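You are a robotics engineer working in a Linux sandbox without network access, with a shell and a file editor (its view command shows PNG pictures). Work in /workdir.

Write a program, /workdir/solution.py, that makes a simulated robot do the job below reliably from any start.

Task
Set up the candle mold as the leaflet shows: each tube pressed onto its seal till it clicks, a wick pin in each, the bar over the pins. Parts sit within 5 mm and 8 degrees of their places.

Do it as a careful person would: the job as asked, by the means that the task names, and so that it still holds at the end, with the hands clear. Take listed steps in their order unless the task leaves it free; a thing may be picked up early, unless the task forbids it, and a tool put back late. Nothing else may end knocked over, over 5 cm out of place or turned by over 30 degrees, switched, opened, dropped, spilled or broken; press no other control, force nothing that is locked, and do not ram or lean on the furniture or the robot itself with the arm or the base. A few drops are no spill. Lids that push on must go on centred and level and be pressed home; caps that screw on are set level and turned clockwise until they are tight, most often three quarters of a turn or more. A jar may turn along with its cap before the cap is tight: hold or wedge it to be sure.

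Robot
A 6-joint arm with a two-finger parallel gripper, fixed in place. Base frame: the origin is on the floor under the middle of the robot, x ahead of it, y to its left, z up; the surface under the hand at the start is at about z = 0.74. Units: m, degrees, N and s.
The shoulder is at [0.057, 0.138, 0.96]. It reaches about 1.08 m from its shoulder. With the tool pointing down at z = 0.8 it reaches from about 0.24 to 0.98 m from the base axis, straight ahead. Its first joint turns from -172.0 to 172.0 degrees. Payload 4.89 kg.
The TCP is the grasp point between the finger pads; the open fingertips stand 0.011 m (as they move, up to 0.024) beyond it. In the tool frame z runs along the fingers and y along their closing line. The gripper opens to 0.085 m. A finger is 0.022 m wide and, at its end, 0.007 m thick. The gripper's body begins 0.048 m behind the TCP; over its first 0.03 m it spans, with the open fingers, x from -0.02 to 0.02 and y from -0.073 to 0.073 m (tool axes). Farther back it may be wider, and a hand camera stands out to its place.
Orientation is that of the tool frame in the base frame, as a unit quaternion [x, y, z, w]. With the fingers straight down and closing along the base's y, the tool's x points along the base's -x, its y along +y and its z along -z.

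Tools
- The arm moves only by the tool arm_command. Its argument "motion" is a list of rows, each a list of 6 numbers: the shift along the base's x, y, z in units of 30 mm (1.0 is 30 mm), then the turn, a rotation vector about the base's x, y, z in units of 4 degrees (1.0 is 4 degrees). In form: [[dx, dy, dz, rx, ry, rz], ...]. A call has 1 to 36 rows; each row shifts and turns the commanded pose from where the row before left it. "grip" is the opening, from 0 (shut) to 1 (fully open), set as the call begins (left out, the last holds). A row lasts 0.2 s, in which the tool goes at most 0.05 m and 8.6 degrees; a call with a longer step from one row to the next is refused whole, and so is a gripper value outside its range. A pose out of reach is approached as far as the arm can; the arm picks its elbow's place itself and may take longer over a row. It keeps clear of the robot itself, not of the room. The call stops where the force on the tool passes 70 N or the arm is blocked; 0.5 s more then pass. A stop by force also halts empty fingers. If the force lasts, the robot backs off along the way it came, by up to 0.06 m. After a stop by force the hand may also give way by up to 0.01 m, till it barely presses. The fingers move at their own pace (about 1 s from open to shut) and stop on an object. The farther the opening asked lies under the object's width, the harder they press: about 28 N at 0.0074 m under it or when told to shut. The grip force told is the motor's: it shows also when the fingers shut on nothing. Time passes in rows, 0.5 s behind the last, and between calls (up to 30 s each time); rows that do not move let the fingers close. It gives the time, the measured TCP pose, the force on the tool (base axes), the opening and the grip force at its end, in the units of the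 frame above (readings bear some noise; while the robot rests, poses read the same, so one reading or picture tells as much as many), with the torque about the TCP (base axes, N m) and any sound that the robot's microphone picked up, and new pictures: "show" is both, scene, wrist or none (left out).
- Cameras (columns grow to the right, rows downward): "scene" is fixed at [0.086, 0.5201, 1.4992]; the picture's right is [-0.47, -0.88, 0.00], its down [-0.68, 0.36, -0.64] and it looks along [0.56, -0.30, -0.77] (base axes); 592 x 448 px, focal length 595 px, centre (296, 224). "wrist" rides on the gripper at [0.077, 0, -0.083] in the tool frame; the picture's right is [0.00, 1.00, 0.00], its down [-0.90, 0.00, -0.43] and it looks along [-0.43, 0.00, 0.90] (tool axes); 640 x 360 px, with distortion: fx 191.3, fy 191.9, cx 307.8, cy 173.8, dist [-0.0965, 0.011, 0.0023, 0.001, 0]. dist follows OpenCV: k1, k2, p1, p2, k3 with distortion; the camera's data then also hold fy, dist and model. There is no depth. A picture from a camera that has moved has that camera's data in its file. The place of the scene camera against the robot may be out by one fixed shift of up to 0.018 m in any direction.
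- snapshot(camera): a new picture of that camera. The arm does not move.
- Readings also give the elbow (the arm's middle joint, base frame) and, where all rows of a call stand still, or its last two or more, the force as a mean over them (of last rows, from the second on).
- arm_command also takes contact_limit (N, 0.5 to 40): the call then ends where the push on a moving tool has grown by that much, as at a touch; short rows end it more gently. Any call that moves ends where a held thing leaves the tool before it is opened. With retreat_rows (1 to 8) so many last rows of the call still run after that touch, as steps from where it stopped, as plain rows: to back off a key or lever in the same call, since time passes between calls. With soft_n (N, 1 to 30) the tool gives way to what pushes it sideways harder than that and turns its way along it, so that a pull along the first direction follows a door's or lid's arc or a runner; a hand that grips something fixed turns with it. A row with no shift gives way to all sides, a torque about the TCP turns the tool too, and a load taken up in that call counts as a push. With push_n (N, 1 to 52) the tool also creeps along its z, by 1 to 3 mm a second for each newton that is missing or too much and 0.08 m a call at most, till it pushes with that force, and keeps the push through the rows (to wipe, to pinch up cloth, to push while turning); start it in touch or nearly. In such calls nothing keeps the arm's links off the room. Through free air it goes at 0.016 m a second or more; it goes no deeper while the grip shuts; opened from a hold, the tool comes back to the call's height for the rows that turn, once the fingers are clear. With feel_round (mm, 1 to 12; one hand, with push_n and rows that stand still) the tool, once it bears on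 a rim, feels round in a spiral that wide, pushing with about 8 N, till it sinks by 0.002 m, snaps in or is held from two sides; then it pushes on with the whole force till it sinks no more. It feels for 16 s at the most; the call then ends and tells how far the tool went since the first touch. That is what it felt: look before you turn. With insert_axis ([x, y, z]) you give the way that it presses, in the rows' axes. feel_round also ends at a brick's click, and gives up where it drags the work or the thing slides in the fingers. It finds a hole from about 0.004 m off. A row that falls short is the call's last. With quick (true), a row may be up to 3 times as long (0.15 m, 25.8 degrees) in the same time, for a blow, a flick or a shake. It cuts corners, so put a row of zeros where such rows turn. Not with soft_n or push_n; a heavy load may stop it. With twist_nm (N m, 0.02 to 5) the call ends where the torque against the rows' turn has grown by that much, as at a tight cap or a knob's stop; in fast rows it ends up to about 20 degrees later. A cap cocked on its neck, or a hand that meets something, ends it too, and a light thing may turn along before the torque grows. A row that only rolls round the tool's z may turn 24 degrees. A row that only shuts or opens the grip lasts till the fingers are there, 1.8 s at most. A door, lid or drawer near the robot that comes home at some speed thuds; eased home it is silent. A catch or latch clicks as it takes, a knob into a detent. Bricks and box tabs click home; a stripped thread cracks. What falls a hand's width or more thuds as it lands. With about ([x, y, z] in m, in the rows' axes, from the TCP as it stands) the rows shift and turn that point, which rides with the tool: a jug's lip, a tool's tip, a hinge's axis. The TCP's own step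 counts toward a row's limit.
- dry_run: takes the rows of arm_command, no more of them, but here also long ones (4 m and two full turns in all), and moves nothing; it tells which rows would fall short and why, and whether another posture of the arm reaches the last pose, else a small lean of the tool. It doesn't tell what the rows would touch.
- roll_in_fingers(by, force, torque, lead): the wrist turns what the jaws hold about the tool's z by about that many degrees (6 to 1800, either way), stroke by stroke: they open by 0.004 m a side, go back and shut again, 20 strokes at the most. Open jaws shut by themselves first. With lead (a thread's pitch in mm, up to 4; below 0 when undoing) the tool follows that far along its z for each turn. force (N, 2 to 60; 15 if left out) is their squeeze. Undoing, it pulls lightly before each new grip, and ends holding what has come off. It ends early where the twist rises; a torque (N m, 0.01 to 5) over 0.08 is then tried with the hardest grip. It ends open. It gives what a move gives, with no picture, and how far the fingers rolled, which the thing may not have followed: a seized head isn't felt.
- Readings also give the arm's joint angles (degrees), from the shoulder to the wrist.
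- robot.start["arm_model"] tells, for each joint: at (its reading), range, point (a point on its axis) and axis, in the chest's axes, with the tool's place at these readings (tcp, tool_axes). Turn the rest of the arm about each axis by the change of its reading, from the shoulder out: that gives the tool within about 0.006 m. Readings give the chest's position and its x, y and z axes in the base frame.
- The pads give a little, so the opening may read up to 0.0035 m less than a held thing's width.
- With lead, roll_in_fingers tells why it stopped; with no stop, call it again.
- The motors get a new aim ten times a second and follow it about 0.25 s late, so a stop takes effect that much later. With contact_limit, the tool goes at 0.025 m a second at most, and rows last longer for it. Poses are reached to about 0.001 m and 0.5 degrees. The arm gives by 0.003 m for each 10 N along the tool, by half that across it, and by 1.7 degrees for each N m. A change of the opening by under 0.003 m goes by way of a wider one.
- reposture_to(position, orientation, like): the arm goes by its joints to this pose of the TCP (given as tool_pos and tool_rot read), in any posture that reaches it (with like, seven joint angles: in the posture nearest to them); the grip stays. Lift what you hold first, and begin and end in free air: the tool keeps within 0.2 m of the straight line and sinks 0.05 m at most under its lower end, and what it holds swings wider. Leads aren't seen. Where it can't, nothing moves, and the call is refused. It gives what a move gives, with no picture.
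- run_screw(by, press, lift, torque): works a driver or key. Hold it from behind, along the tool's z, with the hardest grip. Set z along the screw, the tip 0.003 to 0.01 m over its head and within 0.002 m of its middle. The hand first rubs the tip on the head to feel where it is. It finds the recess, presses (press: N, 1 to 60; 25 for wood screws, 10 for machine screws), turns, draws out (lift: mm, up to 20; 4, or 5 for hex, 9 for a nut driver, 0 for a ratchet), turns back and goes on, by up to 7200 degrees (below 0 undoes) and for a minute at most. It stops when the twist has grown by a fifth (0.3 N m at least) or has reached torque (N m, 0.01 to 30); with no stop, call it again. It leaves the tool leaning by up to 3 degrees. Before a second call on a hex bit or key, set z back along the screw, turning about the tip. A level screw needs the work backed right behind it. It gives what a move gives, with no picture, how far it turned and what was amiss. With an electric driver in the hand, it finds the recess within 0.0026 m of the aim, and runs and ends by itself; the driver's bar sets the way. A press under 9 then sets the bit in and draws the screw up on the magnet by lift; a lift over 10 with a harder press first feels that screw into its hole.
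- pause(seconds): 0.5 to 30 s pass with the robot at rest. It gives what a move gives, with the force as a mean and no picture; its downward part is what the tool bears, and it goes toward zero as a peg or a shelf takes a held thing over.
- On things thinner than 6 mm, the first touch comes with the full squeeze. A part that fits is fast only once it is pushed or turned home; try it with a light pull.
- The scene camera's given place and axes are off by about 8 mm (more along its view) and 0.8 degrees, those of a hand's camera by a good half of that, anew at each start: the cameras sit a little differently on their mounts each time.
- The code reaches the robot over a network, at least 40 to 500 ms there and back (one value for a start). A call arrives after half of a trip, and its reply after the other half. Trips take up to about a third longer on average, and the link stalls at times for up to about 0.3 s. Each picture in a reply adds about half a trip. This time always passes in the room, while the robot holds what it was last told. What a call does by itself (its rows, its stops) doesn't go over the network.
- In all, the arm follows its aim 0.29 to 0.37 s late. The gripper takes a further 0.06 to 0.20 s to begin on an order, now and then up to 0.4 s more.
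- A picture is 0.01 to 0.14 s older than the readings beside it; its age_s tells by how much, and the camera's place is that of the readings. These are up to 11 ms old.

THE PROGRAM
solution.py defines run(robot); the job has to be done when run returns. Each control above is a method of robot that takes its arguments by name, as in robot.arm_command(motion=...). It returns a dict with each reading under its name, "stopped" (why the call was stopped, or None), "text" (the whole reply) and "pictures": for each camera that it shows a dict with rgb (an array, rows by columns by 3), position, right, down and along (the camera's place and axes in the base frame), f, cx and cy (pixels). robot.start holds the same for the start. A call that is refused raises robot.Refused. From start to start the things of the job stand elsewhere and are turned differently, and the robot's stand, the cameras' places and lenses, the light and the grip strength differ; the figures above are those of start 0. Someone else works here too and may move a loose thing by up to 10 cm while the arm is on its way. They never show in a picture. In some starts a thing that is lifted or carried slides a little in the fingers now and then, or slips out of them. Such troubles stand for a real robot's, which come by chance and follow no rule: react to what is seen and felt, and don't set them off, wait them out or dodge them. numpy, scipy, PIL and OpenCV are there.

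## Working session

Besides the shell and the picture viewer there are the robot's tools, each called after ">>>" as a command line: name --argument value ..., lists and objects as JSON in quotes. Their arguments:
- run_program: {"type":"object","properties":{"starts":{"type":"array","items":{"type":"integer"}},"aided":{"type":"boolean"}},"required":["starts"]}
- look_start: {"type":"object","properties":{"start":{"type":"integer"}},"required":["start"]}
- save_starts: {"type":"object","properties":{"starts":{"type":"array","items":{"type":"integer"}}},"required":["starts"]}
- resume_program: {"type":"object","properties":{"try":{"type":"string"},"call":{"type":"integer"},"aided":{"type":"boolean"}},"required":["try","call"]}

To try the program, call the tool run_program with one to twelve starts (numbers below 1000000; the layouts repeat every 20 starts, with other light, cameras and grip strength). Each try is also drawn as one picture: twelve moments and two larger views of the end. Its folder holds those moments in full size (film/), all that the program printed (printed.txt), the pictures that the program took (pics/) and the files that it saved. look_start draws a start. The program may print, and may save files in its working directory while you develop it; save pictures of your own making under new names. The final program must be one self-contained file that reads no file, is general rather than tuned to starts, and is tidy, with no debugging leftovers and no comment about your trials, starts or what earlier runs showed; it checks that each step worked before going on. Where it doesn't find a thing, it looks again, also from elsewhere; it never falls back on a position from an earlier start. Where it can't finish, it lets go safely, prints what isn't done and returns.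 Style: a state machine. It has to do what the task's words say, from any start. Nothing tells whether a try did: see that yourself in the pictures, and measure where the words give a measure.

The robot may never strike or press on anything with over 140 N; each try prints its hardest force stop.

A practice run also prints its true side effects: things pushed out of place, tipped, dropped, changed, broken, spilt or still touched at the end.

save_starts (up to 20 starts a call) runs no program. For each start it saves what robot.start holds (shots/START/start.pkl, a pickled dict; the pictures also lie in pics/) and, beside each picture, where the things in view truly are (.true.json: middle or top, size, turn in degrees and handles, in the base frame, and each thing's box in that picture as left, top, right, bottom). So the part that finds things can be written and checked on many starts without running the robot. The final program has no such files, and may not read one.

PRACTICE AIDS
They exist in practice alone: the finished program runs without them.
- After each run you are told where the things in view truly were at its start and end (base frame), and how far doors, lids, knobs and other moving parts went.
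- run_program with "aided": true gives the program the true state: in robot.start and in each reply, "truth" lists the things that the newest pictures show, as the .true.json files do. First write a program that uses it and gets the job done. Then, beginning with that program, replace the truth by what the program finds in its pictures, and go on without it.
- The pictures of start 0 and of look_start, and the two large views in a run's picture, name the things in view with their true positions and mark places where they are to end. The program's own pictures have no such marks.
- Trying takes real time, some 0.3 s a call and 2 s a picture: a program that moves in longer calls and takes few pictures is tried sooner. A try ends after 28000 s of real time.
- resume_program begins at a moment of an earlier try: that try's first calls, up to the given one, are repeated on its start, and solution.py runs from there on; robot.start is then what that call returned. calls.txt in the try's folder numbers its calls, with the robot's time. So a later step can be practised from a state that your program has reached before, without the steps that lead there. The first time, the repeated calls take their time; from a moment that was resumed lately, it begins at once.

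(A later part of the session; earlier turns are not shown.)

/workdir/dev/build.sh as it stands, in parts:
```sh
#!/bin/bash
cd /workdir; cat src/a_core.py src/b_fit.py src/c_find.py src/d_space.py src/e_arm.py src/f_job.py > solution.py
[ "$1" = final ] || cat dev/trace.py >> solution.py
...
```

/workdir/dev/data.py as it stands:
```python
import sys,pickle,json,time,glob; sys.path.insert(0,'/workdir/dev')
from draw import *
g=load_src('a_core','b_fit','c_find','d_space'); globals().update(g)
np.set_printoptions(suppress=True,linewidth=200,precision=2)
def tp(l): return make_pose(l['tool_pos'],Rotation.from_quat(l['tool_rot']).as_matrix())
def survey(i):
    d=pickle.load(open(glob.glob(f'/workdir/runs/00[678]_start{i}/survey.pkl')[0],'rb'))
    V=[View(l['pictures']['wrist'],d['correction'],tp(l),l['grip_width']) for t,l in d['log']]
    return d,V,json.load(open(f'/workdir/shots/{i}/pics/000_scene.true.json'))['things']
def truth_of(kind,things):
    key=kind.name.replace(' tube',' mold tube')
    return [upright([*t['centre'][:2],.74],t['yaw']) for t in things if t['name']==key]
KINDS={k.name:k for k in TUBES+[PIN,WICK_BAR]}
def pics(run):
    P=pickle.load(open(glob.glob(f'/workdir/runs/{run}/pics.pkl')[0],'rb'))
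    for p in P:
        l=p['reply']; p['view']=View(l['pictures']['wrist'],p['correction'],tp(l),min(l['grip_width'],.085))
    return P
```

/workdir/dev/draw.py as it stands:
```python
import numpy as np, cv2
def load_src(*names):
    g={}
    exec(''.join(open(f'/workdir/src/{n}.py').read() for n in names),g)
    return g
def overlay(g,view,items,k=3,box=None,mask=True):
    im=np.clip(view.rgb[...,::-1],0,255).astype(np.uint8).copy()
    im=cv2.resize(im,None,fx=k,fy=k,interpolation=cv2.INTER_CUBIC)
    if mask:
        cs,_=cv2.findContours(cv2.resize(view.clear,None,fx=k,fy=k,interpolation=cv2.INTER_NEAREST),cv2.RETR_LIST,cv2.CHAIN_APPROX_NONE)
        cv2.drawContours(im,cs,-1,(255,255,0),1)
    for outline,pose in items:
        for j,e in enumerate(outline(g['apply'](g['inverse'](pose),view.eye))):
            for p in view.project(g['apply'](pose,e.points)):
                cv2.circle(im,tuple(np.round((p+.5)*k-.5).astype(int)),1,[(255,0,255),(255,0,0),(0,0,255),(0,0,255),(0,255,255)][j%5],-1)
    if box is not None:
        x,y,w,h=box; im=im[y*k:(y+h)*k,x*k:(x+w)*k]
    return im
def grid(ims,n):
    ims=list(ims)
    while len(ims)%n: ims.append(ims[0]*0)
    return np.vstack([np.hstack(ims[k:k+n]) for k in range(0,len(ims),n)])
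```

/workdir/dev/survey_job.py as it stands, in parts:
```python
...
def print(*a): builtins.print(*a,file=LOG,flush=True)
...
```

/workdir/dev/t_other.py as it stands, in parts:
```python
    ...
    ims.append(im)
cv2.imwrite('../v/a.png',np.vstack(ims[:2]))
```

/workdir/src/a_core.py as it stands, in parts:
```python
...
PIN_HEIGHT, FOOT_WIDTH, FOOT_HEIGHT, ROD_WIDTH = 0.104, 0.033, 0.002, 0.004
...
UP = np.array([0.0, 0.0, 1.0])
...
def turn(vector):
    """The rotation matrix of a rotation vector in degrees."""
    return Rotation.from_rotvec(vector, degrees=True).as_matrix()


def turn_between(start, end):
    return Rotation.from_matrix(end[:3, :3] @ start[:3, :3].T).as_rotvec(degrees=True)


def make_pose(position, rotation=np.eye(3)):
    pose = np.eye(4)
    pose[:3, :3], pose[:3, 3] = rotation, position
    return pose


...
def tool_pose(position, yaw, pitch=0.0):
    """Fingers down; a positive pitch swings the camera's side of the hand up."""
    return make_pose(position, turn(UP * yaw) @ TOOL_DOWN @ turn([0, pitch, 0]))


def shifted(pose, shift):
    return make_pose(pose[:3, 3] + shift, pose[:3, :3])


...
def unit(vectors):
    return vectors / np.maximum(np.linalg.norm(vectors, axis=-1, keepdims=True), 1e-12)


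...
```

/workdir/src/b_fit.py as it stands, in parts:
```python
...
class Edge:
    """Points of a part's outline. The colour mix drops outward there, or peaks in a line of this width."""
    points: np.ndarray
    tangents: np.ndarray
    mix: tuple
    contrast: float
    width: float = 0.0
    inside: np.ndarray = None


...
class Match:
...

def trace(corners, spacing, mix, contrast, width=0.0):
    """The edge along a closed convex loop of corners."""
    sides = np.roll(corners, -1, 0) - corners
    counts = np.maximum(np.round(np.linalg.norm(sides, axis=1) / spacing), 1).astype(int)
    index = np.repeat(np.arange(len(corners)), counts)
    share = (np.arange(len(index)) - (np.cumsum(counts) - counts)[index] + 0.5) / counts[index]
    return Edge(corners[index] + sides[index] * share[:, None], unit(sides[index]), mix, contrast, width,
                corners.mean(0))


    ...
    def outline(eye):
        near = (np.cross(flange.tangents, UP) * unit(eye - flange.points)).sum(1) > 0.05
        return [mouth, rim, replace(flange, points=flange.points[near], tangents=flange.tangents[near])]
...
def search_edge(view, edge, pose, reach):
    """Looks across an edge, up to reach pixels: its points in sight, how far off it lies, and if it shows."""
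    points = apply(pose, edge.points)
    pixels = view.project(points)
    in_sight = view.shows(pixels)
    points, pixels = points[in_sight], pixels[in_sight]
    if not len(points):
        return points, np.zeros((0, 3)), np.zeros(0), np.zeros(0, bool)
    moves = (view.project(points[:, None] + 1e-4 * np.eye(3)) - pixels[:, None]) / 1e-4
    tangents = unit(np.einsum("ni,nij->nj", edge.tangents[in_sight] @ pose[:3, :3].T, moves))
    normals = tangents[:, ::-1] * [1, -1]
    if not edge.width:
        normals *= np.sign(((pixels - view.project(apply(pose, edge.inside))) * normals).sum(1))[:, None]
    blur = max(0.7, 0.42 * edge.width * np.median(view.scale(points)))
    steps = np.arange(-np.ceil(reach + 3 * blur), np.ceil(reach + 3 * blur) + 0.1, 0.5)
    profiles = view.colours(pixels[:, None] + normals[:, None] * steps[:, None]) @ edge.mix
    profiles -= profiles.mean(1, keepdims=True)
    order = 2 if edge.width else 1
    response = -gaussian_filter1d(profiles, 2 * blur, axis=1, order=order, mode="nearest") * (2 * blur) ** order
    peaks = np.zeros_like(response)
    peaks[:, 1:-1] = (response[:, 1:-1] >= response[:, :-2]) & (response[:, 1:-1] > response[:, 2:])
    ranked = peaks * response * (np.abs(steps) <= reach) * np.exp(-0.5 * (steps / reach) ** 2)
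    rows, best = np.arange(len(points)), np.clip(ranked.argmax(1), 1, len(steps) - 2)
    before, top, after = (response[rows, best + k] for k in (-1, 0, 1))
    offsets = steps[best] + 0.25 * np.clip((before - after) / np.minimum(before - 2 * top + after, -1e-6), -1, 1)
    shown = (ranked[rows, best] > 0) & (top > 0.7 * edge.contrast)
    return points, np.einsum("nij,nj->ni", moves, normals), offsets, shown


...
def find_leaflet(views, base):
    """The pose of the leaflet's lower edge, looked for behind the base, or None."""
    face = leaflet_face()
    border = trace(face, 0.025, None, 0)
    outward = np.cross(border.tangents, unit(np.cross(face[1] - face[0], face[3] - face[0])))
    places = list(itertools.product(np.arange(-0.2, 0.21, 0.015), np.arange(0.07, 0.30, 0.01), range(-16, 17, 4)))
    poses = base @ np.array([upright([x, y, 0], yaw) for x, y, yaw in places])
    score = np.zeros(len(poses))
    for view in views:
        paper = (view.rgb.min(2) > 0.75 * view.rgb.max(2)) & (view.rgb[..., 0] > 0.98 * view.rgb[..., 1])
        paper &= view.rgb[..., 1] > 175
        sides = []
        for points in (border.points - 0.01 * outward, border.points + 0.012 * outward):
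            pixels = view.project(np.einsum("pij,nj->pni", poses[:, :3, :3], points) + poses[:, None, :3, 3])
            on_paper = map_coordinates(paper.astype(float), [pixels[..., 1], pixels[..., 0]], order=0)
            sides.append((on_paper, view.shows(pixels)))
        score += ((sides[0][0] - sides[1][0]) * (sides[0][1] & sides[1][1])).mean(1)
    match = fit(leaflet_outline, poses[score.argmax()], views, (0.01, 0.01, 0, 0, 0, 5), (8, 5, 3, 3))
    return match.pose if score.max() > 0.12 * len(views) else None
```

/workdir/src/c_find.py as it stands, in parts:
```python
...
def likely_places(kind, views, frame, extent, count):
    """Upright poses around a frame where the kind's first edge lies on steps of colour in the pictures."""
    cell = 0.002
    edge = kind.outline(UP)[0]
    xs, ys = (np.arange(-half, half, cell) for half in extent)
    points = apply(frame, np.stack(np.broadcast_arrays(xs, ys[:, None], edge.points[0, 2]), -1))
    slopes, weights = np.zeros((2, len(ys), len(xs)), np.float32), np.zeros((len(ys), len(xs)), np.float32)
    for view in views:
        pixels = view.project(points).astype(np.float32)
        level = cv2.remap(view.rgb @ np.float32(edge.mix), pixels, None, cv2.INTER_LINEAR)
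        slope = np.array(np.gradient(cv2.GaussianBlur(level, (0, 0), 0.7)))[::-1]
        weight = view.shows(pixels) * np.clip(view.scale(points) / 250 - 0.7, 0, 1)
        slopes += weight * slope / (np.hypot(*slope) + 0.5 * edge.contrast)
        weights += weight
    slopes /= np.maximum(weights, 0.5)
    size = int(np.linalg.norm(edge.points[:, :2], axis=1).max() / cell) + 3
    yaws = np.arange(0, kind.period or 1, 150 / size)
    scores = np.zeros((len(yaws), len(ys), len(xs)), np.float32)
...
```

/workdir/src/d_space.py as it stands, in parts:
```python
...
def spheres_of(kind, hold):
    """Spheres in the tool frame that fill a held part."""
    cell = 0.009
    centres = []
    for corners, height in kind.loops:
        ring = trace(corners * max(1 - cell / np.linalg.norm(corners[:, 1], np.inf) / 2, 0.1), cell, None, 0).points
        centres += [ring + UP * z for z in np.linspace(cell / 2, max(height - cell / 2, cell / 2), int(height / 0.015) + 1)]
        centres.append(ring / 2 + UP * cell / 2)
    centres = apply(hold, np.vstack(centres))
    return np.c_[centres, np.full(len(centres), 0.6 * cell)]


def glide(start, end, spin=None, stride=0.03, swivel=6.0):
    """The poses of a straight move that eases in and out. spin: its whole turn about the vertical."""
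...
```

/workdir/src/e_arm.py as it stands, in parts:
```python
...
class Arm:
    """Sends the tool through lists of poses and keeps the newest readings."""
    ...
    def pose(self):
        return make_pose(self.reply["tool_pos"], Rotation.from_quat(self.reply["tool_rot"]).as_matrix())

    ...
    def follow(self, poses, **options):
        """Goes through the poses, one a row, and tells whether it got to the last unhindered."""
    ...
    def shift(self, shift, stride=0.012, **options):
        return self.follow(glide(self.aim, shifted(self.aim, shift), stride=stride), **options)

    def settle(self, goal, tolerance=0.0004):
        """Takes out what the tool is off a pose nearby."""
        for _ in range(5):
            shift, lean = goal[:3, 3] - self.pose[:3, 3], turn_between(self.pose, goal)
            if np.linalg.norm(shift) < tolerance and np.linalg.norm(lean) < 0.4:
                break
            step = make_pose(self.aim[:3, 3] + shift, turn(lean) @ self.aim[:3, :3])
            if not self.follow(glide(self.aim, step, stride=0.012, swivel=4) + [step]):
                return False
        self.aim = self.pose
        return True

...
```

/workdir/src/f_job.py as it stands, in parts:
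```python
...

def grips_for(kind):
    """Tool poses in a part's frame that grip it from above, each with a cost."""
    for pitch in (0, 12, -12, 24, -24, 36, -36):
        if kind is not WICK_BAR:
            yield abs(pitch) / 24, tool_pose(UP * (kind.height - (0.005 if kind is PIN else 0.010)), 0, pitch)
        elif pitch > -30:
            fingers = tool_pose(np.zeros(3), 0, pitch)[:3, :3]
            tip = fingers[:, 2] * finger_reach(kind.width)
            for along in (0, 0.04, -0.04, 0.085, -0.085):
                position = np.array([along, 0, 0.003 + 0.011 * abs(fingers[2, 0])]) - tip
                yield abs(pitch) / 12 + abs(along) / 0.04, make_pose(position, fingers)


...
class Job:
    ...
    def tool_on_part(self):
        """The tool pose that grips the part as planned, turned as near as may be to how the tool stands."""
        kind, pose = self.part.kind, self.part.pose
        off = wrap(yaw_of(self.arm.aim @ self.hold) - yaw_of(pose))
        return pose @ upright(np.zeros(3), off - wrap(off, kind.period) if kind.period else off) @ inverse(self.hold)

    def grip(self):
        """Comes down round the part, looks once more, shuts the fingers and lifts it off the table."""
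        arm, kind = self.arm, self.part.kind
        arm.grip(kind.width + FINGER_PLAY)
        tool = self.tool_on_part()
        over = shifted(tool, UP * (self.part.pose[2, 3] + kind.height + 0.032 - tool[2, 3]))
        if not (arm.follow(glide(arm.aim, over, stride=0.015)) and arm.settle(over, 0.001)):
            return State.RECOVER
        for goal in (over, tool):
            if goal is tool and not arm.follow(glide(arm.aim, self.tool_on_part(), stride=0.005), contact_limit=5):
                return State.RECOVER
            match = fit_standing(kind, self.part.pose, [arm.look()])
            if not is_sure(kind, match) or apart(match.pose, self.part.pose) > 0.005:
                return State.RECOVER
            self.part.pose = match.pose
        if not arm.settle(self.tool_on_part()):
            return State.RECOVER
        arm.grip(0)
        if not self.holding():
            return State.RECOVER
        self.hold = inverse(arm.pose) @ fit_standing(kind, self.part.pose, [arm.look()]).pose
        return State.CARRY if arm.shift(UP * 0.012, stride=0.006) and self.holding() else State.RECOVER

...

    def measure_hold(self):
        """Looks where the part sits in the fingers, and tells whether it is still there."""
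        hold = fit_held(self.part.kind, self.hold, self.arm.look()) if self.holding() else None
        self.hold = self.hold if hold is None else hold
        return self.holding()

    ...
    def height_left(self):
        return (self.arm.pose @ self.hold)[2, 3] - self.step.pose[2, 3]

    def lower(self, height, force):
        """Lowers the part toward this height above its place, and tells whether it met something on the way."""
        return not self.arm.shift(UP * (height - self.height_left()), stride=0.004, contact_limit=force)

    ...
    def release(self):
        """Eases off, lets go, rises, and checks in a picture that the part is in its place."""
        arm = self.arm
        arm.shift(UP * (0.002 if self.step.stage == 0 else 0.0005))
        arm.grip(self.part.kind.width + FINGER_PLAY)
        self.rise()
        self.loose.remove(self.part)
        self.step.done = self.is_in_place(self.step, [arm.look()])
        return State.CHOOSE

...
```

```bash
cd /workdir; grep -n "== approach" runs/010*/log.txt | head; awk '/== approach.*pin in the round/{f=1} f' runs/010*/log.txt | grep -v -E "plan ->|pic " | cut -c1-170 | head -42; echo ...; tail -52 runs/010*/log.txt | grep -v -E "plan ->|pic " | cut -c1-170
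```

```text
26:== approach t=50.8 cpu=12 the six-sided tube on its seal
73:== approach t=131.9 cpu=16 the round tube on its seal
116:== approach t=191.5 cpu=19 the square tube on its seal
161:== approach t=250.4 cpu=21 a wick pin in the round tube
220:== approach t=355.4 cpu=25 a wick pin in the square tube
266:== approach t=434.1 cpu=27 a wick pin in the six-sided tube
312:== approach t=516.0 cpu=29 the bar over the pins
== approach t=250.4 cpu=21 a wick pin in the round tube
     #134 7 {'grip': 1.0} [682.6 402.4 878.8] err [-0.2  1.   0.3] F [-0.3, -0.3, 0.2] g 0.0852  
       true [0.684, 0.401, 0.792] -78.0 0 in tool [ 2.   0.1 87. ]
   notice -> [wick pin [639.5 451.5 739.5] y-45.0 t0.0, wick pin [682.3 401.4 739.5] y-45.0 t0.0]
== grip t=254.0 cpu=23 a wick pin in the round tube
     #136 1 {'grip': 0.2588235294117647} [682.6 402.3 879. ] err [-0.2  0.9  0.5] F [1.6, -0.1, -0.2] g 0.0215  
       true [0.684, 0.401, 0.792] -78.0 0 in tool [ 1.  -0.3 83.3]
   fit [682.4 401.3 739.5] y-45.0 t0.0 seen [100. 100.] found [ 97. 100.]
     #142 10 {'contact_limit': 5} [682.1 400.5 839.2] err [-0.3 -0.8  0.7] F [-0.1, 0.5, 0.1] g 0.0215  
       true [0.684, 0.401, 0.792] -78.0 0 in tool [ 0.9 -1.9 47.2]
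   fit [682.6 401.4 739.5] y-45.0 t0.0 seen [100. 100.] found [91. 88.]
     #149 1 {'grip': 0.0} [681.4 401.6 838.2] err [-0.1  0.1 -0.2] F [-0.3, -0.2, -0.4] g 0.0045  
       true [0.683, 0.4, 0.792] -77.0 0 in tool [ 2.   0.1 46.3]
     #151 5 {} [681.  401.1 849.9] err [-0.5 -0.4 -0.5] F [-0.1, 0.0, 0.0] g 0.0045  
== carry t=278.5 cpu=23 a wick pin in the round tube
       true [0.682, 0.4, 0.804] -76.0 0 in tool [ 1.4 -0.  46. ]
   held [ 0.9  0.5 46.7] -> (array([ 0.8,  0.1, 46.7]), array([-0.1, -0.2, -0. ]))  [100. 100.] found [ 78. 100.]
     #153 14 {} [570.1 390.2 947.8] err [-1.1 -0.   0.7] F [0.1, -0.1, -0.7] g 0.0045  
== seat t=283.5 cpu=23 a wick pin in the round tube
       true [0.572, 0.389, 0.902] -76.0 0 in tool [ 1.9 -0.4 45.6]
   held [ 0.8  0.1 46.7] -> (array([ 1.1,  0.1, 46.6]), array([-0.2,  0.2, -0. ]))  [100. 100.] found [ 59. 100.]
     #155 4 {'contact_limit': 4} [570.9 390.6 939.9] err [-0.1  0.4  0.8] F [0.5, 0.3, -1.4] g 0.0045  
       true [0.573, 0.389, 0.893] -75.0 0 in tool [ 1.4 -0.2 46.2]
   held [ 1.1  0.1 46.6] -> (array([ 3.4,  0.4, 41.3]), array([-0.1, -0.9,  0. ]))  [100. 100.] found [ 62. 100.]
     #162 5 {'contact_limit': 4} [568.2 393.3 924.1] err [-0.9  0.9 -0.6] F [0.0, 0.3, 0.3] g 0.0045  
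     #165 7 {'contact_limit': 2.5} [569.9 392.6 909.2] err [1.  0.2 1.5] F [0.7, -0.6, -0.5] g 0.0042  
     #166 1 {'contact_limit': 4} [569.7 392.5 909. ] err [0.6 0.1 1.3] F [0.3, -0.1, -0.1] g 0.0042  
     #169 15 {'contact_limit': 2.5} [570.6 392.6 858.6] err [1.3 0.  0.9] F [-0.1, -0.5, -0.2] g 0.0042  
     #170 1 {'contact_limit': 4} [570.6 392.6 858.6] err [1.5 0.2 0.9] F [-0.5, 0.2, -0.3] g 0.0042  
     #176 7 {'contact_limit': 2.5} [568.8 392.5 858.2] err [ 0.   0.3 17.5] F [0.7, -0.7, 2.3] g 0.0042  stopped in row 3: the force on the tool changed by as much as was
     #177 9 {} [569.  392.7 937. ] err [ 0.2  0.2 -0.7] F [0.4, 0.1, -0.9] g 0.0042  
       true [0.571, 0.391, 0.891] -71.0 2 in tool [ 1.8  0.1 45.9]
   held [ 3.4  0.4 41.3] -> None  [100.  94.] found [ 44. 100.]
     #179 3 {'contact_limit': 4} [567.9 393.2 933.4] err [-1.2  0.8 -0.3] F [1.0, 0.1, -0.5] g 0.0042  
       true [0.571, 0.391, 0.888] -71.0 2 in tool [ 1.5  0.  45.8]
   held [ 3.4  0.4 41.3] -> None  [100. 100.] found [ 44. 100.]
     #184 4 {'contact_limit': 4} [568.5 393.1 925.4] err [-0.6  0.7  0.7] F [1.3, 0.1, -0.6] g 0.0042  
     #190 7 {'contact_limit': 2.5} [569.4 392.7 907.6] err [ 0.7 -0.1 -0.1] F [0.5, 0.1, -0.3] g 0.0042  
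     #191 1 {'contact_limit': 4} [570.5 391.9 907.4] err [ 1.4 -0.5 -0.3] F [-0.5, 0.0, -0.5] g 0.0042  
     #197 15 {'contact_limit': 2.5} [567.9 392.1 858.3] err [-0.6  0.1  0.6] F [-0.3, 1.0, 0.0] g 0.0042  stopped in row 15: the force on the tool changed by as much as w
== release t=349.8 cpu=25 a wick pin in the round tube
     #199 1 {'grip': 0.2588235294117647} [567.5 391.5 858.4] err [-0.4 -0.6 -0.4] F [0.0, 0.1, -0.2] g 0.022  
...
== choose t=516.0 cpu=29 a wick pin in the six-sided tube
== approach t=516.0 cpu=29 the bar over the pins
     #307 8 {'grip': 1.0} [557.5 263.6 877.2] err [-0.2 -1.3 -1.3] F [-0.5, -1.5, -0.9] g 0.085  
       true [0.559, 0.265, 0.747] -44.0 0 in tool [ -0.5  -2.6 130.1]
   notice -> [wick bar [558.2 264.9 739.5] y-43.9 t0.0]
== grip t=520.0 cpu=31 the bar over the pins
     #309 1 {'grip': 0.49411764705882344} [557.6 263.6 877.1] err [-0.1 -1.3 -1.4] F [-0.4, -0.2, 0.5] g 0.0422  
     #310 9 {} [557.6 264.7 784.8] err [-0.6 -0.2 -0.7] F [0.3, -0.2, 0.0] g 0.0422  
       true [0.559, 0.265, 0.747] -44.0 0 in tool [ 0.8 -1.4 37.9]
   fit [558.4 264.7 739.5] y-44.0 t0.0 seen [100. 100. 100. 100.] found [100. 100. 100. 100.]
     #312 6 {'contact_limit': 5} [557.9 263.6 766.4] err [-0.5 -1.1 -0.2] F [-0.5, -0.7, -0.9] g 0.0422  
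       true [0.559, 0.265, 0.747] -44.0 0 in tool [-0.2 -1.7 19.4]
   fit [558.3 264.7 739.5] y-43.9 t0.0 seen [100. 100. 100. 100.] found [100. 100. 100. 100.]
     #319 1 {'grip': 0.0} [558.1 263.4 766.2] err [-0.9  0.4  0.2] F [0.3, -0.2, 0.7] g 0.0242  
       true [0.558, 0.264, 0.747] -44.0 0 in tool [-0.5 -0.2 19.2]
     #321 5 {} [557.2 263.9 777.8] err [-1.8  0.9 -0.2] F [0.1, -0.3, -0.7] g 0.0242  
== carry t=541.2 cpu=31 the bar over the pins
       true [0.557, 0.264, 0.759] -44.0 0 in tool [-0.3  0.3 18.8]
   held [-0.8  0.2 19.7] -> (array([-0.5,  0.8, 19.4]), array([-0. , -0.1,  0. ]))  [ 79. 100. 100. 100.] found [100. 100. 100. 100.]
     #323 15 {} [623.2 336.5 912.9] err [-2.6  0.1  1.1] F [-0.4, -0.4, -1.4] g 0.0242  
== seat t=546.3 cpu=31 the bar over the pins
       true [0.623, 0.337, 0.894] -45.0 0 in tool [-0.5 -0.  18.8]
   held [-0.5  0.8 19.4] -> (array([-0.6,  0.6, 19.6]), array([ 0.1,  0. , -0.1]))  [ 80. 100. 100. 100.] found [ 97. 100. 100. 100.]
     #325 4 {'contact_limit': 4} [624.6 336.8 904.5] err [-1.1  0.7  0.5] F [-0.6, 0.4, -0.1] g 0.0242  
       true [0.625, 0.336, 0.886] -45.0 0 in tool [-0.1 -0.1 18.9]
   held [-0.6  0.6 19.6] -> (array([-0.9,  0.4, 19.6]), array([ 0.1, -0.1, -0. ]))  [ 82. 100. 100. 100.] found [100. 100. 100. 100.]
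     #332 4 {'contact_limit': 4} [626.4 336.3 893.8] err [ 0.6  0.4 -1.3] F [0.2, 0.3, -0.3] g 0.0242  
     #338 7 {'contact_limit': 2.5} [625.6 335.4 879. ] err [-0.3  0.   0.9] F [-0.3, -0.4, -1.0] g 0.0242  
     #339 1 {'contact_limit': 4} [625.8 335.5 878.9] err [-0.  -0.4  0.8] F [-0.5, -0.7, -0.3] g 0.0242  
     #345 8 {'contact_limit': 2.5} [625.9 335.2 856.6] err [ 0.1 -0.5 -1.5] F [-0.2, -0.1, 0.0] g 0.0242  
     #346 1 {'contact_limit': 4} [626.3 336.2 857.3] err [ 0.5  0.3 -0.8] F [0.4, -0.3, -0.1] g 0.0242  
     #352 7 {'contact_limit': 2.5} [625.5 335.9 853.4] err [-0.1 -0.2 12.3] F [0.4, 0.2, 1.0] g 0.0242  stopped in row 5: the force on the tool changed by as much as was 
== release t=585.5 cpu=31 the bar over the pins
     #354 1 {'grip': 0.49411764705882344} [625.2 335.6 854.3] err [-0.3 -0.3  0.4] F [-0.5, 0.0, 0.2] g 0.0424  
     #355 6 {} [626.1 336.1 904.5] err [0.6 0.2 0.4] F [-0.4, -0.6, 0.4] g 0.0424  
       true [0.625, 0.336, 0.834] -45.0 0 in tool [-1.   1.3 70.3]
   is_in_place -> True
== choose t=591.1 cpu=32 the bar over the pins
== inspect t=591.1 cpu=32 the bar over the pins
     #357 23 {'grip': 1.0} [642.9 341.6 957.4] err [ 1.8 -0.2  0.9] F [0.3, 0.0, -0.7] g 0.0853  
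       true [0.625, 0.336, 0.834] -45.0 0 in tool [ 18.8   0.4 123.4]
```

View /workdir/runs/010_start0/film.png

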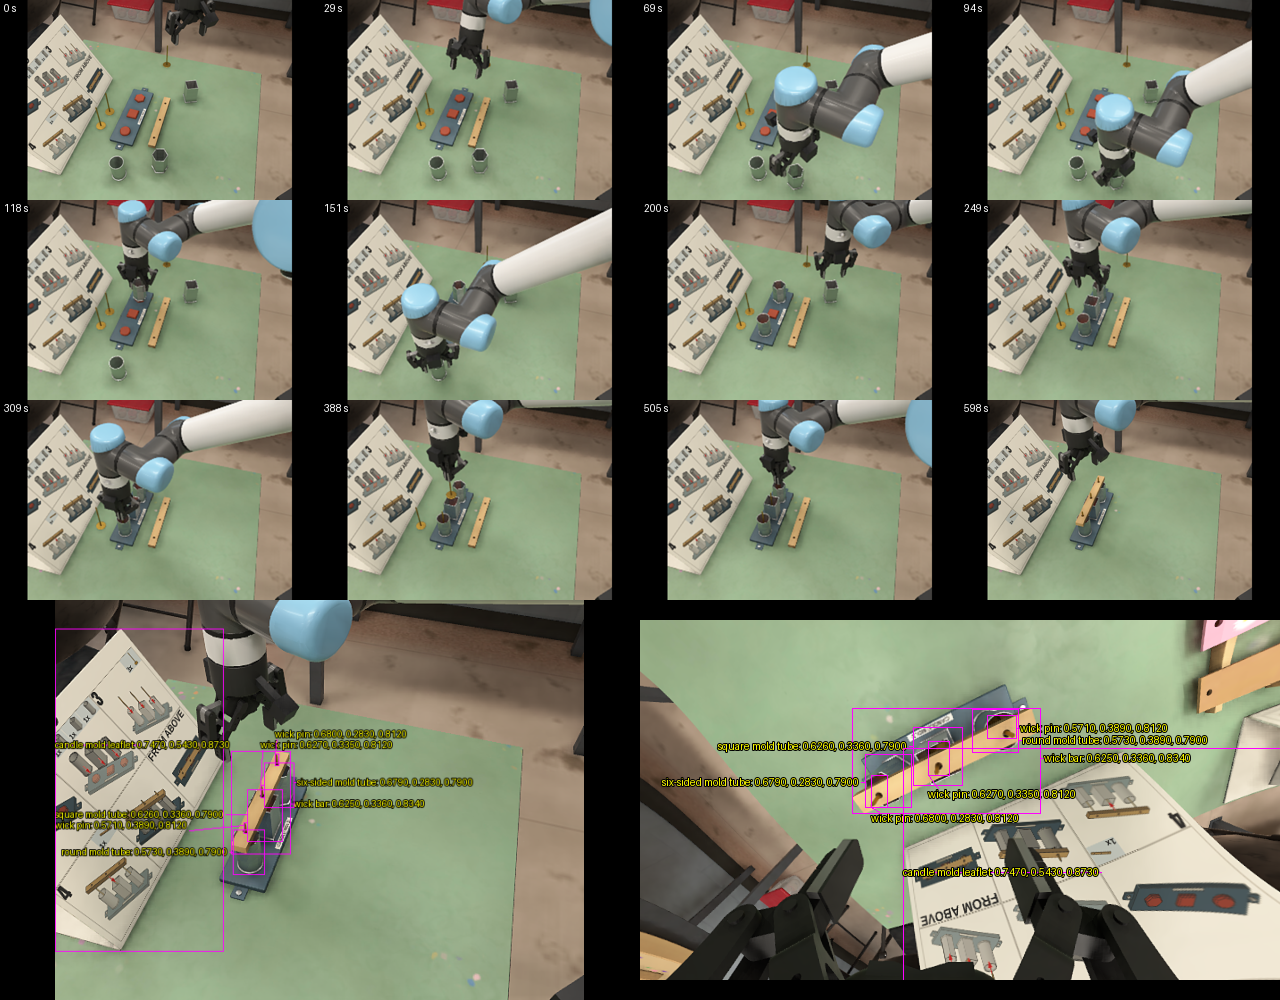

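```bash
cd /workdir/dev; cat > t_held.py <<'E'
from data import *
P=pics(sys.argv[1]); ims=[]
for i,p in enumerate(P):
    if 'measure_hold' in p['where'] and p['part'][0]==sys.argv[2]:
        k=KINDS[p['part'][0]]; v=p['view']
        if 'carry' in p['where']: hold=p['hold']
        im=overlay(g,v,[(lambda e:[replace(x,points=x.points[::2]) for x in k.outline(e)],v.tool@hold)],5,(270,125,76,130),mask=False); cv2.putText(im,str(i),(5,20),0,.7,(0,0,255),2); ims.append(im)
cv2.imwrite('../v/a.png',grid(ims[:10],5))
E
python t_held.py '010*' 'wick pin'
```

```text
(no output)
```

View /workdir/v/a.png

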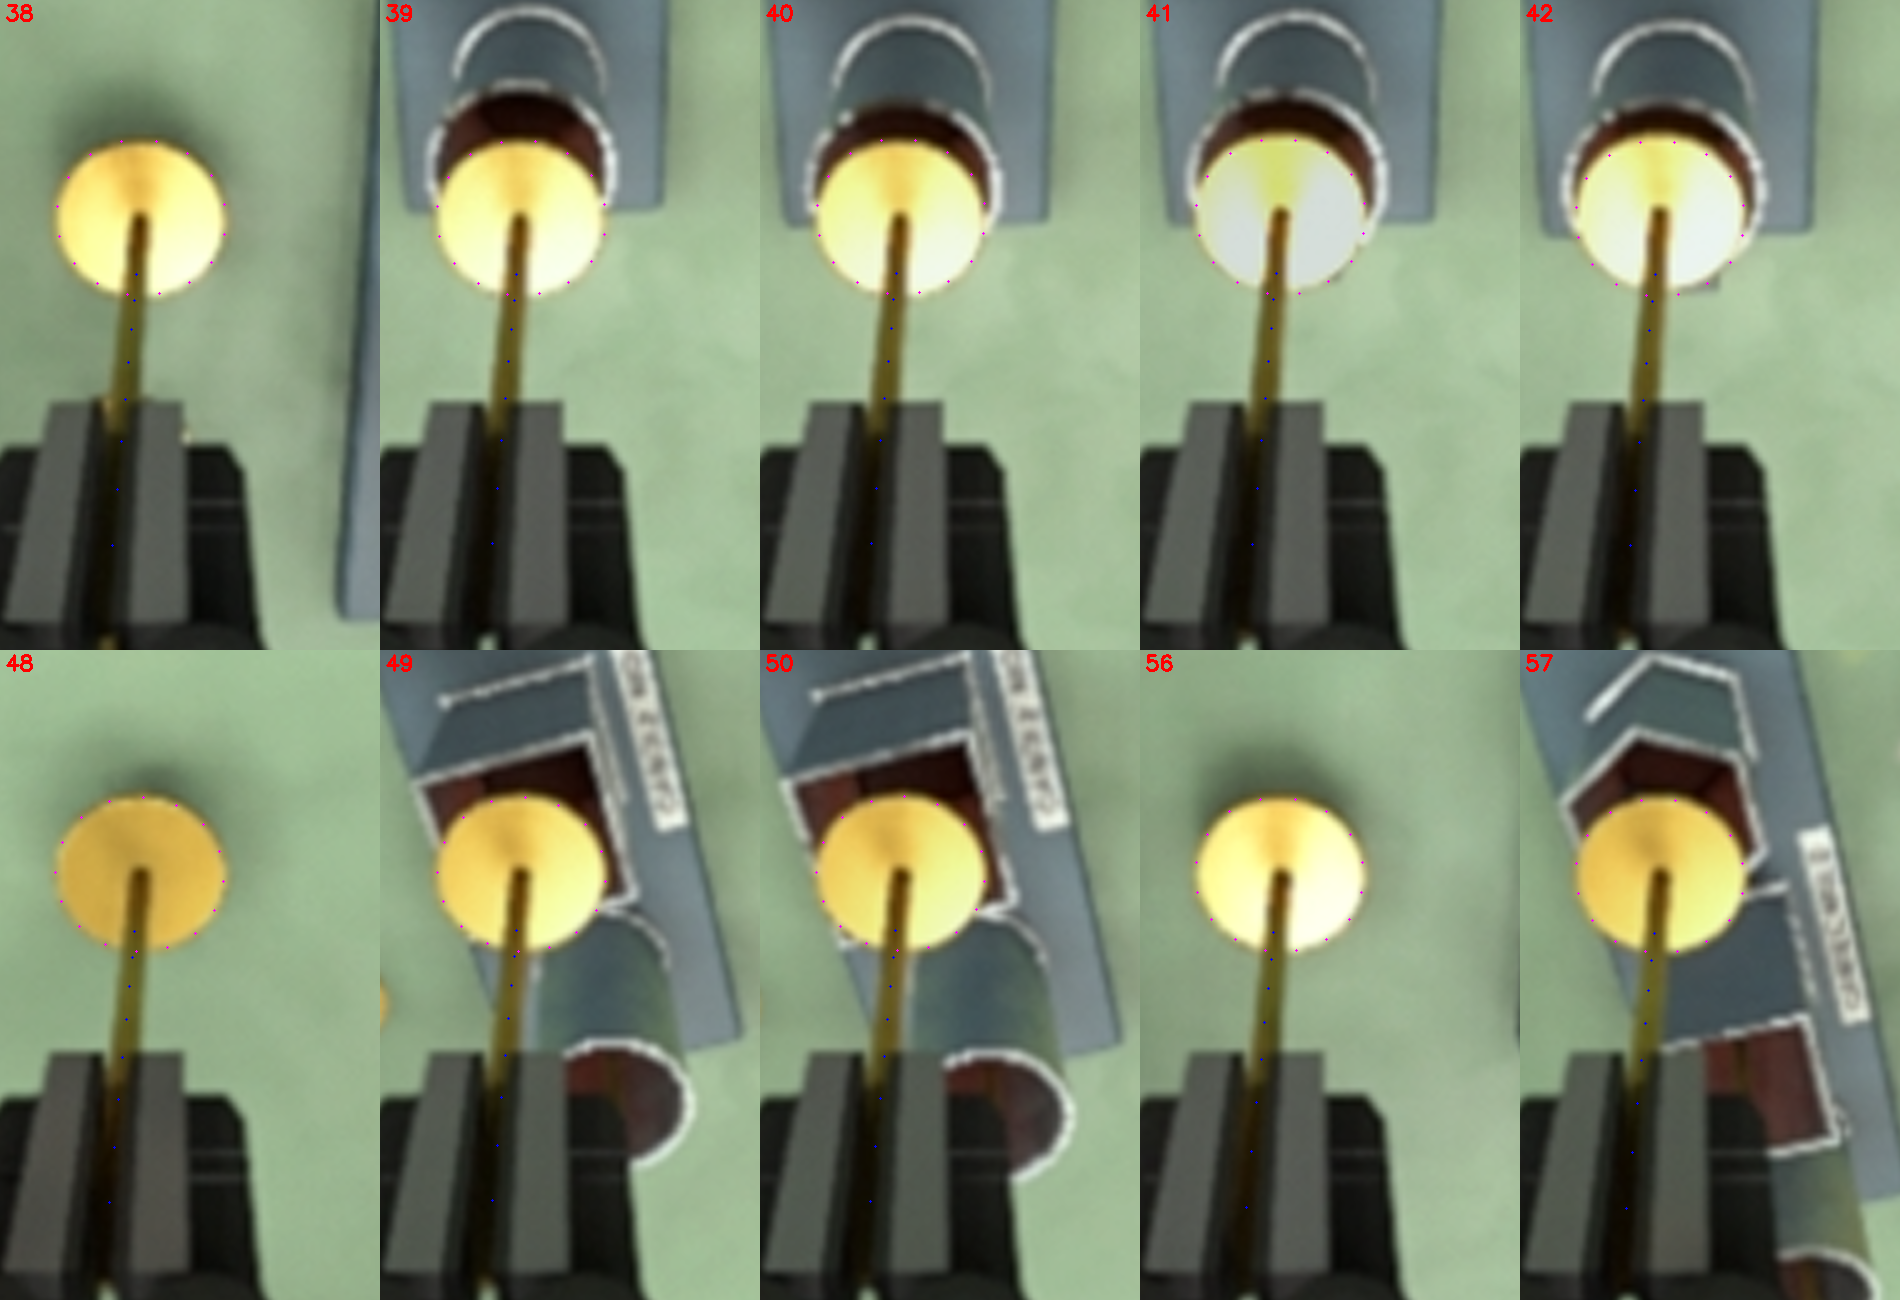

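```bash
cd /workdir; sed -n '25,40p;142,150p' runs/010*/calls.txt | cut -c1-260; ls runs/010*/
```

```text
25 75.8 s arm_command
26 77.0 s arm_command
27 78.3 s arm_command
28 79.5 s arm_command
29 80.8 s arm_command
30 82.0 s arm_command
31 83.1 s arm_command
32 86.2 s arm_command
33 87.3 s arm_command
34 88.7 s arm_command
35 89.9 s arm_command
36 91.2 s arm_command
37 92.4 s arm_command
38 93.7 s arm_command
39 96.0 s arm_command
40 97.1 s arm_command
142 266.6 s arm_command
143 267.6 s arm_command
144 269.0 s arm_command
145 270.2 s arm_command
146 271.5 s arm_command
147 272.7 s arm_command
148 274.0 s arm_command
149 275.4 s arm_command
150 276.5 s arm_command
calls.txt
film
film.png
log.txt
pics
pics.pkl
printed.txt
solution.py
```

```bash
cd /workdir; cat src/a_core.py src/b_fit.py src/c_find.py src/d_space.py src/e_arm.py > solution.py; cat >> solution.py <<'E'
import pickle
def run(robot):
    a=Arm(robot); rng=np.random.default_rng(1); R=[]
    np.set_printoptions(suppress=True,precision=1,linewidth=200)
    def rec(tag):
        R.append((tag,a.aim,a.pose,a.reply['joint angles']))
    g=tool_pose([0.55,0.25,0.95],20)
    a.follow(glide(a.aim,g)); rec('arrive')
    for i in range(3): a.follow([a.aim]*2); rec('rest')
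    for d in np.eye(3):
        for s in [1]*6+[-1]*10+[1]*4:
            a.follow([shifted(a.aim,d*s*.0004)]); rec('small')
    for i in range(6):
        a.shift(UP*.02); a.shift(-UP*.02,stride=.004); rec('updown')
    for i in range(6):
        a.shift(rng.normal(size=3)*.02); a.follow(glide(a.aim,g)); rec('back')
    pickle.dump(R,open('r.pkl','wb'))
E
```

```text
(no output)
```

>>> run_program --starts '[0]' --aided true

```text
start 0: the program ran to its end; ended at 113 s after 88 calls; force stops 0; side effects: none; picture: runs/011_start0/film.png
truly, at the start (base frame, m): wick pin middle [0.684, 0.401, 0.792], turned -78.0 degrees; wick pin middle [0.802, 0.098, 0.792], turned 58.0 degrees; wick pin middle [0.641, 0.45, 0.792], turned -137.0 degrees; wick bar middle [0.559, 0.265, 0.747], turned -44.0 degrees; round mold tube middle [0.45, 0.465, 0.777], turned -126.0 degrees; square mold tube middle [0.601, 0.114, 0.777], turned 68.0 degrees; six-sided mold tube middle [0.412, 0.346, 0.777], turned -121.0 degrees
truly, at the end (base frame, m): wick pin middle [0.684, 0.401, 0.792], turned -78.0 degrees; wick pin middle [0.802, 0.098, 0.792], turned 58.0 degrees; wick pin middle [0.641, 0.45, 0.792], turned -137.0 degrees; wick bar middle [0.559, 0.265, 0.747], turned -44.0 degrees; round mold tube middle [0.45, 0.465, 0.777], turned -126.0 degrees; square mold tube middle [0.601, 0.114, 0.777], turned 68.0 degrees; six-sided mold tube middle [0.412, 0.346, 0.777], turned -121.0 degrees; candle mold leaflet middle [0.747, 0.543, 0.873], turned -44.0 degrees
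```

```bash
cd /workdir/dev; python - <<'E'
from data import *
R=pickle.load(open(glob.glob('../runs/011*/r.pkl')[0],'rb'))
np.set_printoptions(precision=1)
g0=R[0][1]
o=['%s %s %s %s'%(t[:3],(a-g0)[:3,3]*1000,(p-g0)[:3,3]*1000,turn_between(a,p)) for t,a,p,j in R]
for i in range(0,38): print('%-70s %s'%(o[i],o[i+38]))
E
```

```text
arr [0. 0. 0.] [ 0.3  1.5 -0.5] [-0.1  0.1 -0.1]                       sma [ 0.  -1.2  0. ] [ 0.3 -0.8  0.5] [-0.1  0.1 -0.1]
res [0. 0. 0.] [ 0.2  1.3 -0.5] [-0.1  0.1 -0.1]                       sma [ 0.  -1.6  0. ] [ 1.4 -1.4 -0.5] [-0.1  0.1 -0.1]
res [0. 0. 0.] [ 0.2  1.3 -0.5] [-0.1  0.1 -0.1]                       sma [ 0.  -1.2  0. ] [ 1.4 -1.4 -0.4] [-0.1  0.1 -0.1]
res [0. 0. 0.] [ 0.2  1.3 -0.5] [-0.1  0.1 -0.1]                       sma [ 0.  -0.8  0. ] [ 0.3 -0.8  0.7] [-0.1  0.1 -0.1]
sma [0.4 0.  0. ] [ 0.2  1.3 -0.5] [-0.1  0.1 -0.1]                    sma [ 0.  -0.4  0. ] [ 0.3 -0.8  0.7] [-0.1  0.1 -0.1]
sma [0.8 0.  0. ] [ 1.1  0.7 -0.4] [-0.1  0.1 -0.1]                    sma [0. 0. 0.] [ 0.3 -0.8  0.7] [-0.1  0.1 -0.1]
sma [1.2 0.  0. ] [1.  0.8 0.7] [-0.1  0.1 -0.1]                       sma [0.  0.  0.4] [ 0.3 -0.8  0.7] [-0.1  0.1 -0.1]
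sma [1.6 0.  0. ] [1.  0.8 0.7] [-0.1  0.1 -0.1]                       sma [0.  0.  0.8] [-0.7 -0.3  0.4] [-0.1 -0.  -0.1]
sma [2. 0. 0.] [2.1 0.1 0.6] [-0.1  0.1 -0.1]                          sma [0.  0.  1.2] [-0.6 -0.3  1.6] [-0.1  0.1 -0.1]
sma [2.4 0.  0. ] [2.  0.1 0.6] [-0.1  0.1 -0.1]                       sma [0.  0.  1.6] [-0.6 -0.3  1.6] [-0.1  0.1 -0.1]
sma [2. 0. 0.] [2.  0.1 0.6] [-0.1  0.1 -0.1]                          sma [0. 0. 2.] [-0.6 -0.3  1.6] [-0.1  0.1 -0.1]
sma [1.6 0.  0. ] [2.  0.1 0.6] [-0.1  0.1 -0.1]                       sma [0.  0.  2.4] [-0.7 -0.4  2.4] [-0.1  0.1 -0.1]
sma [1.2 0.  0. ] [ 1.6 -0.6  0.6] [-0.1 -0.  -0.1]                    sma [0. 0. 2.] [-0.6 -0.4  2.5] [-0.1  0.1 -0.1]
sma [0.8 0.  0. ] [0.9 0.7 1.5] [-0.1  0.1 -0.1]                       sma [0.  0.  1.6] [-0.5 -0.4  1.8] [-0.1  0.1 -0.1]
sma [0.4 0.  0. ] [-0.4  0.3  1.8] [-0.1 -0.  -0.1]                    sma [0.  0.  1.2] [-0.5 -0.4  1.8] [-0.1  0.1 -0.1]
sma [0. 0. 0.] [-0.4  0.3  1.8] [-0.1  0.1 -0.1]                       sma [0.  0.  0.8] [-0.1  0.4  1.7] [-0.1  0.1 -0.1]
sma [-0.4  0.   0. ] [-0.4  0.3  1.8] [-0.1  0.1 -0.1]                 sma [0.  0.  0.4] [-0.2  0.6  0.6] [-0.1  0.1 -0.1]
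sma [-0.8  0.   0. ] [-0.8  0.5  0.6] [-0.1  0.1 -0.1]                 sma [0. 0. 0.] [-0.2  0.5  0.7] [-0.1  0.1 -0.1]
sma [-1.2  0.   0. ] [-1.2  0.8  0.8] [-0.1  0.1 -0.1]                 sma [ 0.   0.  -0.4] [-0.6  0.   0.1] [-0.1 -0.  -0.1]
sma [-1.6  0.   0. ] [-1.8  0.   0.8] [-0.1 -0.  -0.1]                 sma [ 0.   0.  -0.8] [-0.6  0.  -0.9] [-0.1  0.1 -0.1]
sma [-1.2  0.   0. ] [-0.5 -0.3  1.1] [-0.1  0.1 -0.1]                 sma [ 0.   0.  -1.2] [-0.6  0.  -0.9] [-0.1  0.1 -0.1]
sma [-0.8  0.   0. ] [-0.3  0.4  0.7] [-0.1  0.1 -0.1]                 sma [ 0.   0.  -1.6] [-0.6  0.  -0.9] [-0.1  0.1 -0.1]
sma [-0.4  0.   0. ] [-0.3  0.4  0.8] [-0.1  0.1 -0.1]                 sma [ 0.   0.  -1.2] [-0.6  0.  -0.9] [-0.1  0.1 -0.1]
sma [0. 0. 0.] [-0.3  0.4  0.8] [-0.1  0.1 -0.1]                       sma [ 0.   0.  -0.8] [-0.6  1.3 -0.4] [-0.1  0.1 -0.1]
sma [0.  0.4 0. ] [-0.3  0.4 -0.2] [-0.1  0.1 -0.1]                    sma [ 0.   0.  -0.4] [-0.6  1.1  0.4] [-0.1  0.1 -0.1]
sma [0.  0.8 0. ] [ 0.3  1.4 -0.2] [-0.1  0.1 -0.1]                    sma [0. 0. 0.] [-0.6  1.1  0.4] [-0.1  0.1 -0.1]
sma [0.  1.2 0. ] [-0.2  2.6 -0.4] [-0.1  0.1 -0.1]                    upd [0. 0. 0.] [-0.4  0.3  0.7] [-0.1 -0.  -0.1]
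sma [0.  1.6 0. ] [-0.2  2.6 -0.3] [-0.1  0.1 -0.1]                    upd [0. 0. 0.] [ 0.  -0.5  1.2] [-0.1  0.1 -0.1]
sma [0. 2. 0.] [-0.2  2.6 -0.3] [-0.1  0.1 -0.1]                       upd [0. 0. 0.] [-0.5 -0.7  1.3] [-0.1 -0.  -0.1]
sma [0.  2.4 0. ] [-0.1  2.6  0.9] [-0.1  0.1 -0.1]                    upd [0. 0. 0.] [0.1 0.5 1. ] [-0.1 -0.  -0.1]
sma [0. 2. 0.] [-0.1  2.6  0.9] [-0.1  0.1 -0.1]                       upd [0. 0. 0.] [0.  0.3 1. ] [-0.1 -0.  -0.1]
sma [0.  1.6 0. ] [-0.6  1.8 -0.2] [-0.1 -0.  -0.1]                    upd [0. 0. 0.] [1.  0.4 1.1] [-0.1  0.1 -0.1]
sma [0.  1.2 0. ] [ 0.2  1.5 -0.1] [-0.1  0.1 -0.1]                    bac [0. 0. 0.] [-0.6  0.7  2.1] [-0.1 -0.  -0.1]
sma [0.  0.8 0. ] [-0.2  0.6  0.2] [-0.1 -0.  -0.1]                    bac [0. 0. 0.] [0.8 0.  1.6] [-0.   0.1 -0.1]
sma [0.  0.4 0. ] [-0.3  0.6  0.1] [-0.1  0.1 -0.1]                    bac [0. 0. 0.] [-0.1 -0.6  1.7] [-0.1 -0.  -0.1]
sma [0. 0. 0.] [ 0.4 -0.8 -0.4] [-0.1  0.1 -0.1]                       bac [0. 0. 0.] [ 0.1 -0.2  1.6] [-0.1 -0.  -0.1]
sma [ 0.  -0.4  0. ] [ 0.3 -0.9  0.8] [-0.1 -0.  -0.1]                 bac [0. 0. 0.] [0.7 0.3 1.6] [-0.1  0.1 -0.1]
sma [ 0.  -0.8  0. ] [ 0.3 -0.8  0.5] [-0.1  0.1 -0.1]                 bac [0. 0. 0.] [ 0.1 -1.1  2.8] [-0.1 -0.  -0.1]
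```

```bash
cd /workdir; python - <<'E'
s=open('src/b_fit.py').read()
s=s.replace('''    """Points of a part's outline. The colour mix drops outward there, or peaks in a line of this width."""''','''    """Points of a part's outline. One of the colour mixes drops outward there, or peaks in a line of this width."""''')
s=s.replace("    mix: tuple\n","    mixes: list\n").replace("def trace(corners, spacing, mix, contrast, width=0.0):","def trace(corners, spacing, mixes=(), contrast=0, width=0.0):").replace("unit(sides[index]), mix, contrast","unit(sides[index]), mixes, contrast")
import re
s=re.sub(r", (\([-0-9., ]+\)), (\d+)(, 0\.002|, ROD_WIDTH)?\)",lambda m:", [%s], %s%s)"%(m.group(1),m.group(2),m.group(3) or ''),s)
s=s.replace("[(0.8, 0.2, -1)], 9","[(0.8, 0.2, -1), (0.6, 0, 0)], 9").replace("trace(face, 0.025, None, 0)","trace(face, 0.025)")
s=s.replace("""normals[:, None] * steps[:, None]) @ edge.mix
""","""normals[:, None] * steps[:, None]) @ np.transpose(edge.mixes)
""").replace("""mode="nearest") * (2 * blur) ** order
""","""mode="nearest").min(2) * (2 * blur) ** order
""")
open('src/b_fit.py','w').write(s)
s=open('src/c_find.py').read()
s=s.replace("np.float32(edge.mix)","np.float32(edge.mixes[0])")
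open('src/c_find.py','w').write(s)
s=open('src/d_space.py').read()
s=s.replace("cell, None, 0).points","cell).points")
open('src/d_space.py','w').write(s)
s=open('src/e_arm.py').read()
a=s.index("    def settle"); b=s.index("    def grip")
s=s[:a]+'''    def settle(self, goal, tolerance=0.0006):
        """Takes out what the tool is off a pose nearby. The joints stick a little, so it goes by part of the error."""
        shift, lean = goal[:3, 3] - self.aim[:3, 3], turn_between(self.aim, goal)
        if (np.linalg.norm(shift) > 0.0003 or np.linalg.norm(lean) > 0.2) and not self.creep(goal):
            return False
        for _ in range(6):
            shift, lean = goal[:3, 3] - self.pose[:3, 3], turn_between(self.pose, goal)
            if np.linalg.norm(shift * [1, 1, 0.4]) < tolerance and np.linalg.norm(lean) < 0.5:
                break
            if not self.follow(glide(self.aim, make_pose(self.aim[:3, 3] + 0.6 * shift, turn(lean / 2) @ self.aim[:3, :3]))):
                return False
        self.aim = goal
        return True

    def creep(self, goal, force=5):
        """Goes slowly toward a pose, and tells whether it got there without a touch."""
        return self.follow(glide(self.aim, goal, stride=0.005, swivel=3), contact_limit=force)

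'''+s[b:]
open('src/e_arm.py','w').write(s)
s=open('src/f_job.py').read()
s=s.replace("not arm.follow(glide(arm.aim, self.tool_on_part(), stride=0.005), contact_limit=5)","not arm.creep(self.tool_on_part())")
s=s.replace("""        tool = self.tool_on_part()
        return self.arm.follow(glide(self.arm.aim, tool, stride=0.006, swivel=3), contact_limit=4) and self.arm.settle(tool)
""","""        return self.arm.settle(self.tool_on_part())
""")
s=s.replace("""        return not self.arm.shift(UP * (height - self.height_left()), stride=0.004, contact_limit=force)""","""        return not self.arm.creep(shifted(self.arm.aim, UP * (height - self.height_left())), force)""")
s=s.replace("""        arm.shift(UP * (0.002 if self.step.stage == 0 else 0.0005))
""","").replace("Eases off, lets go,","Lets go,")
open('src/f_job.py','w').write(s)
E
grep -n "\], [0-9]" src/b_fit.py | cut -c1-170; cd dev; cat > t_rel.py <<'E'
from data import *
P=pics(sys.argv[1]); ims=[]
for i,p in enumerate(P):
    if 'release' in p['where'] or 'inspect' in p['where']:
        v=p['view']
        im=overlay(g,v,[],3,(230,50,160,220),mask=False); cv2.putText(im,str(i),(5,20),0,.7,(0,0,255),2); ims.append(im)
cv2.imwrite('../v/a.png',grid(ims[:8],4))
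E
python t_rel.py '010*'
```

```text
53:        edges.append(trace(silhouette(seal, eye), 0.003, [(0.35, 0, -1)], 5))
54:    edges.append(trace(rectangle(LABEL[0], LABEL[1], PLATE[2]) + [0, LABEL[2], 0], 0.004, [(0, 1, 0)], 10))
56:    return edges + [trace(silhouette(plate, eye), 0.008, [(0, -1, 0.95)], 3)]
61:    sides, extra = SIDES[shape], 0.0007 if shape == "round" else 0
62:    mouth = trace(polygon(sides, MOUTH_WIDTH + extra, TUBE_HEIGHT - 0.001), 0.004, [(-0.3, -0.4, -0.3)], 10)
63:    rim = trace(polygon(sides, RIM_WIDTH + extra, TUBE_HEIGHT - 0.001), 0.004, [(0.4, 0, 0.6)], 5, 0.002)
64:    flange = trace(polygon(sides, FLANGE_WIDTH, 0.002), 0.004, [(0.4, 0, 0.6)], 5, 0.002)
75:    return [trace(polygon(32, FOOT_WIDTH, FOOT_HEIGHT), 0.004, [(0.8, 0.2, -1), (0.6, 0, 0)], 9),
76:            Edge(rod, np.tile(UP, (len(rod), 1)), [(0.3, 0.2, -1)], 5, ROD_WIDTH)]
81:    holes = [trace(polygon(12, HOLE_WIDTH, BAR[2]) + seal_offset(shape), 0.004, [(-1, 0, 0.4)], 7) for shape in SHAPES]
82:    return [trace(rectangle(*BAR), 0.005, [(1, -0.2, -0.6)], 7)] + holes
91:    return [trace(leaflet_face(), 0.01, [(1, 0, 0)], 8)]
```

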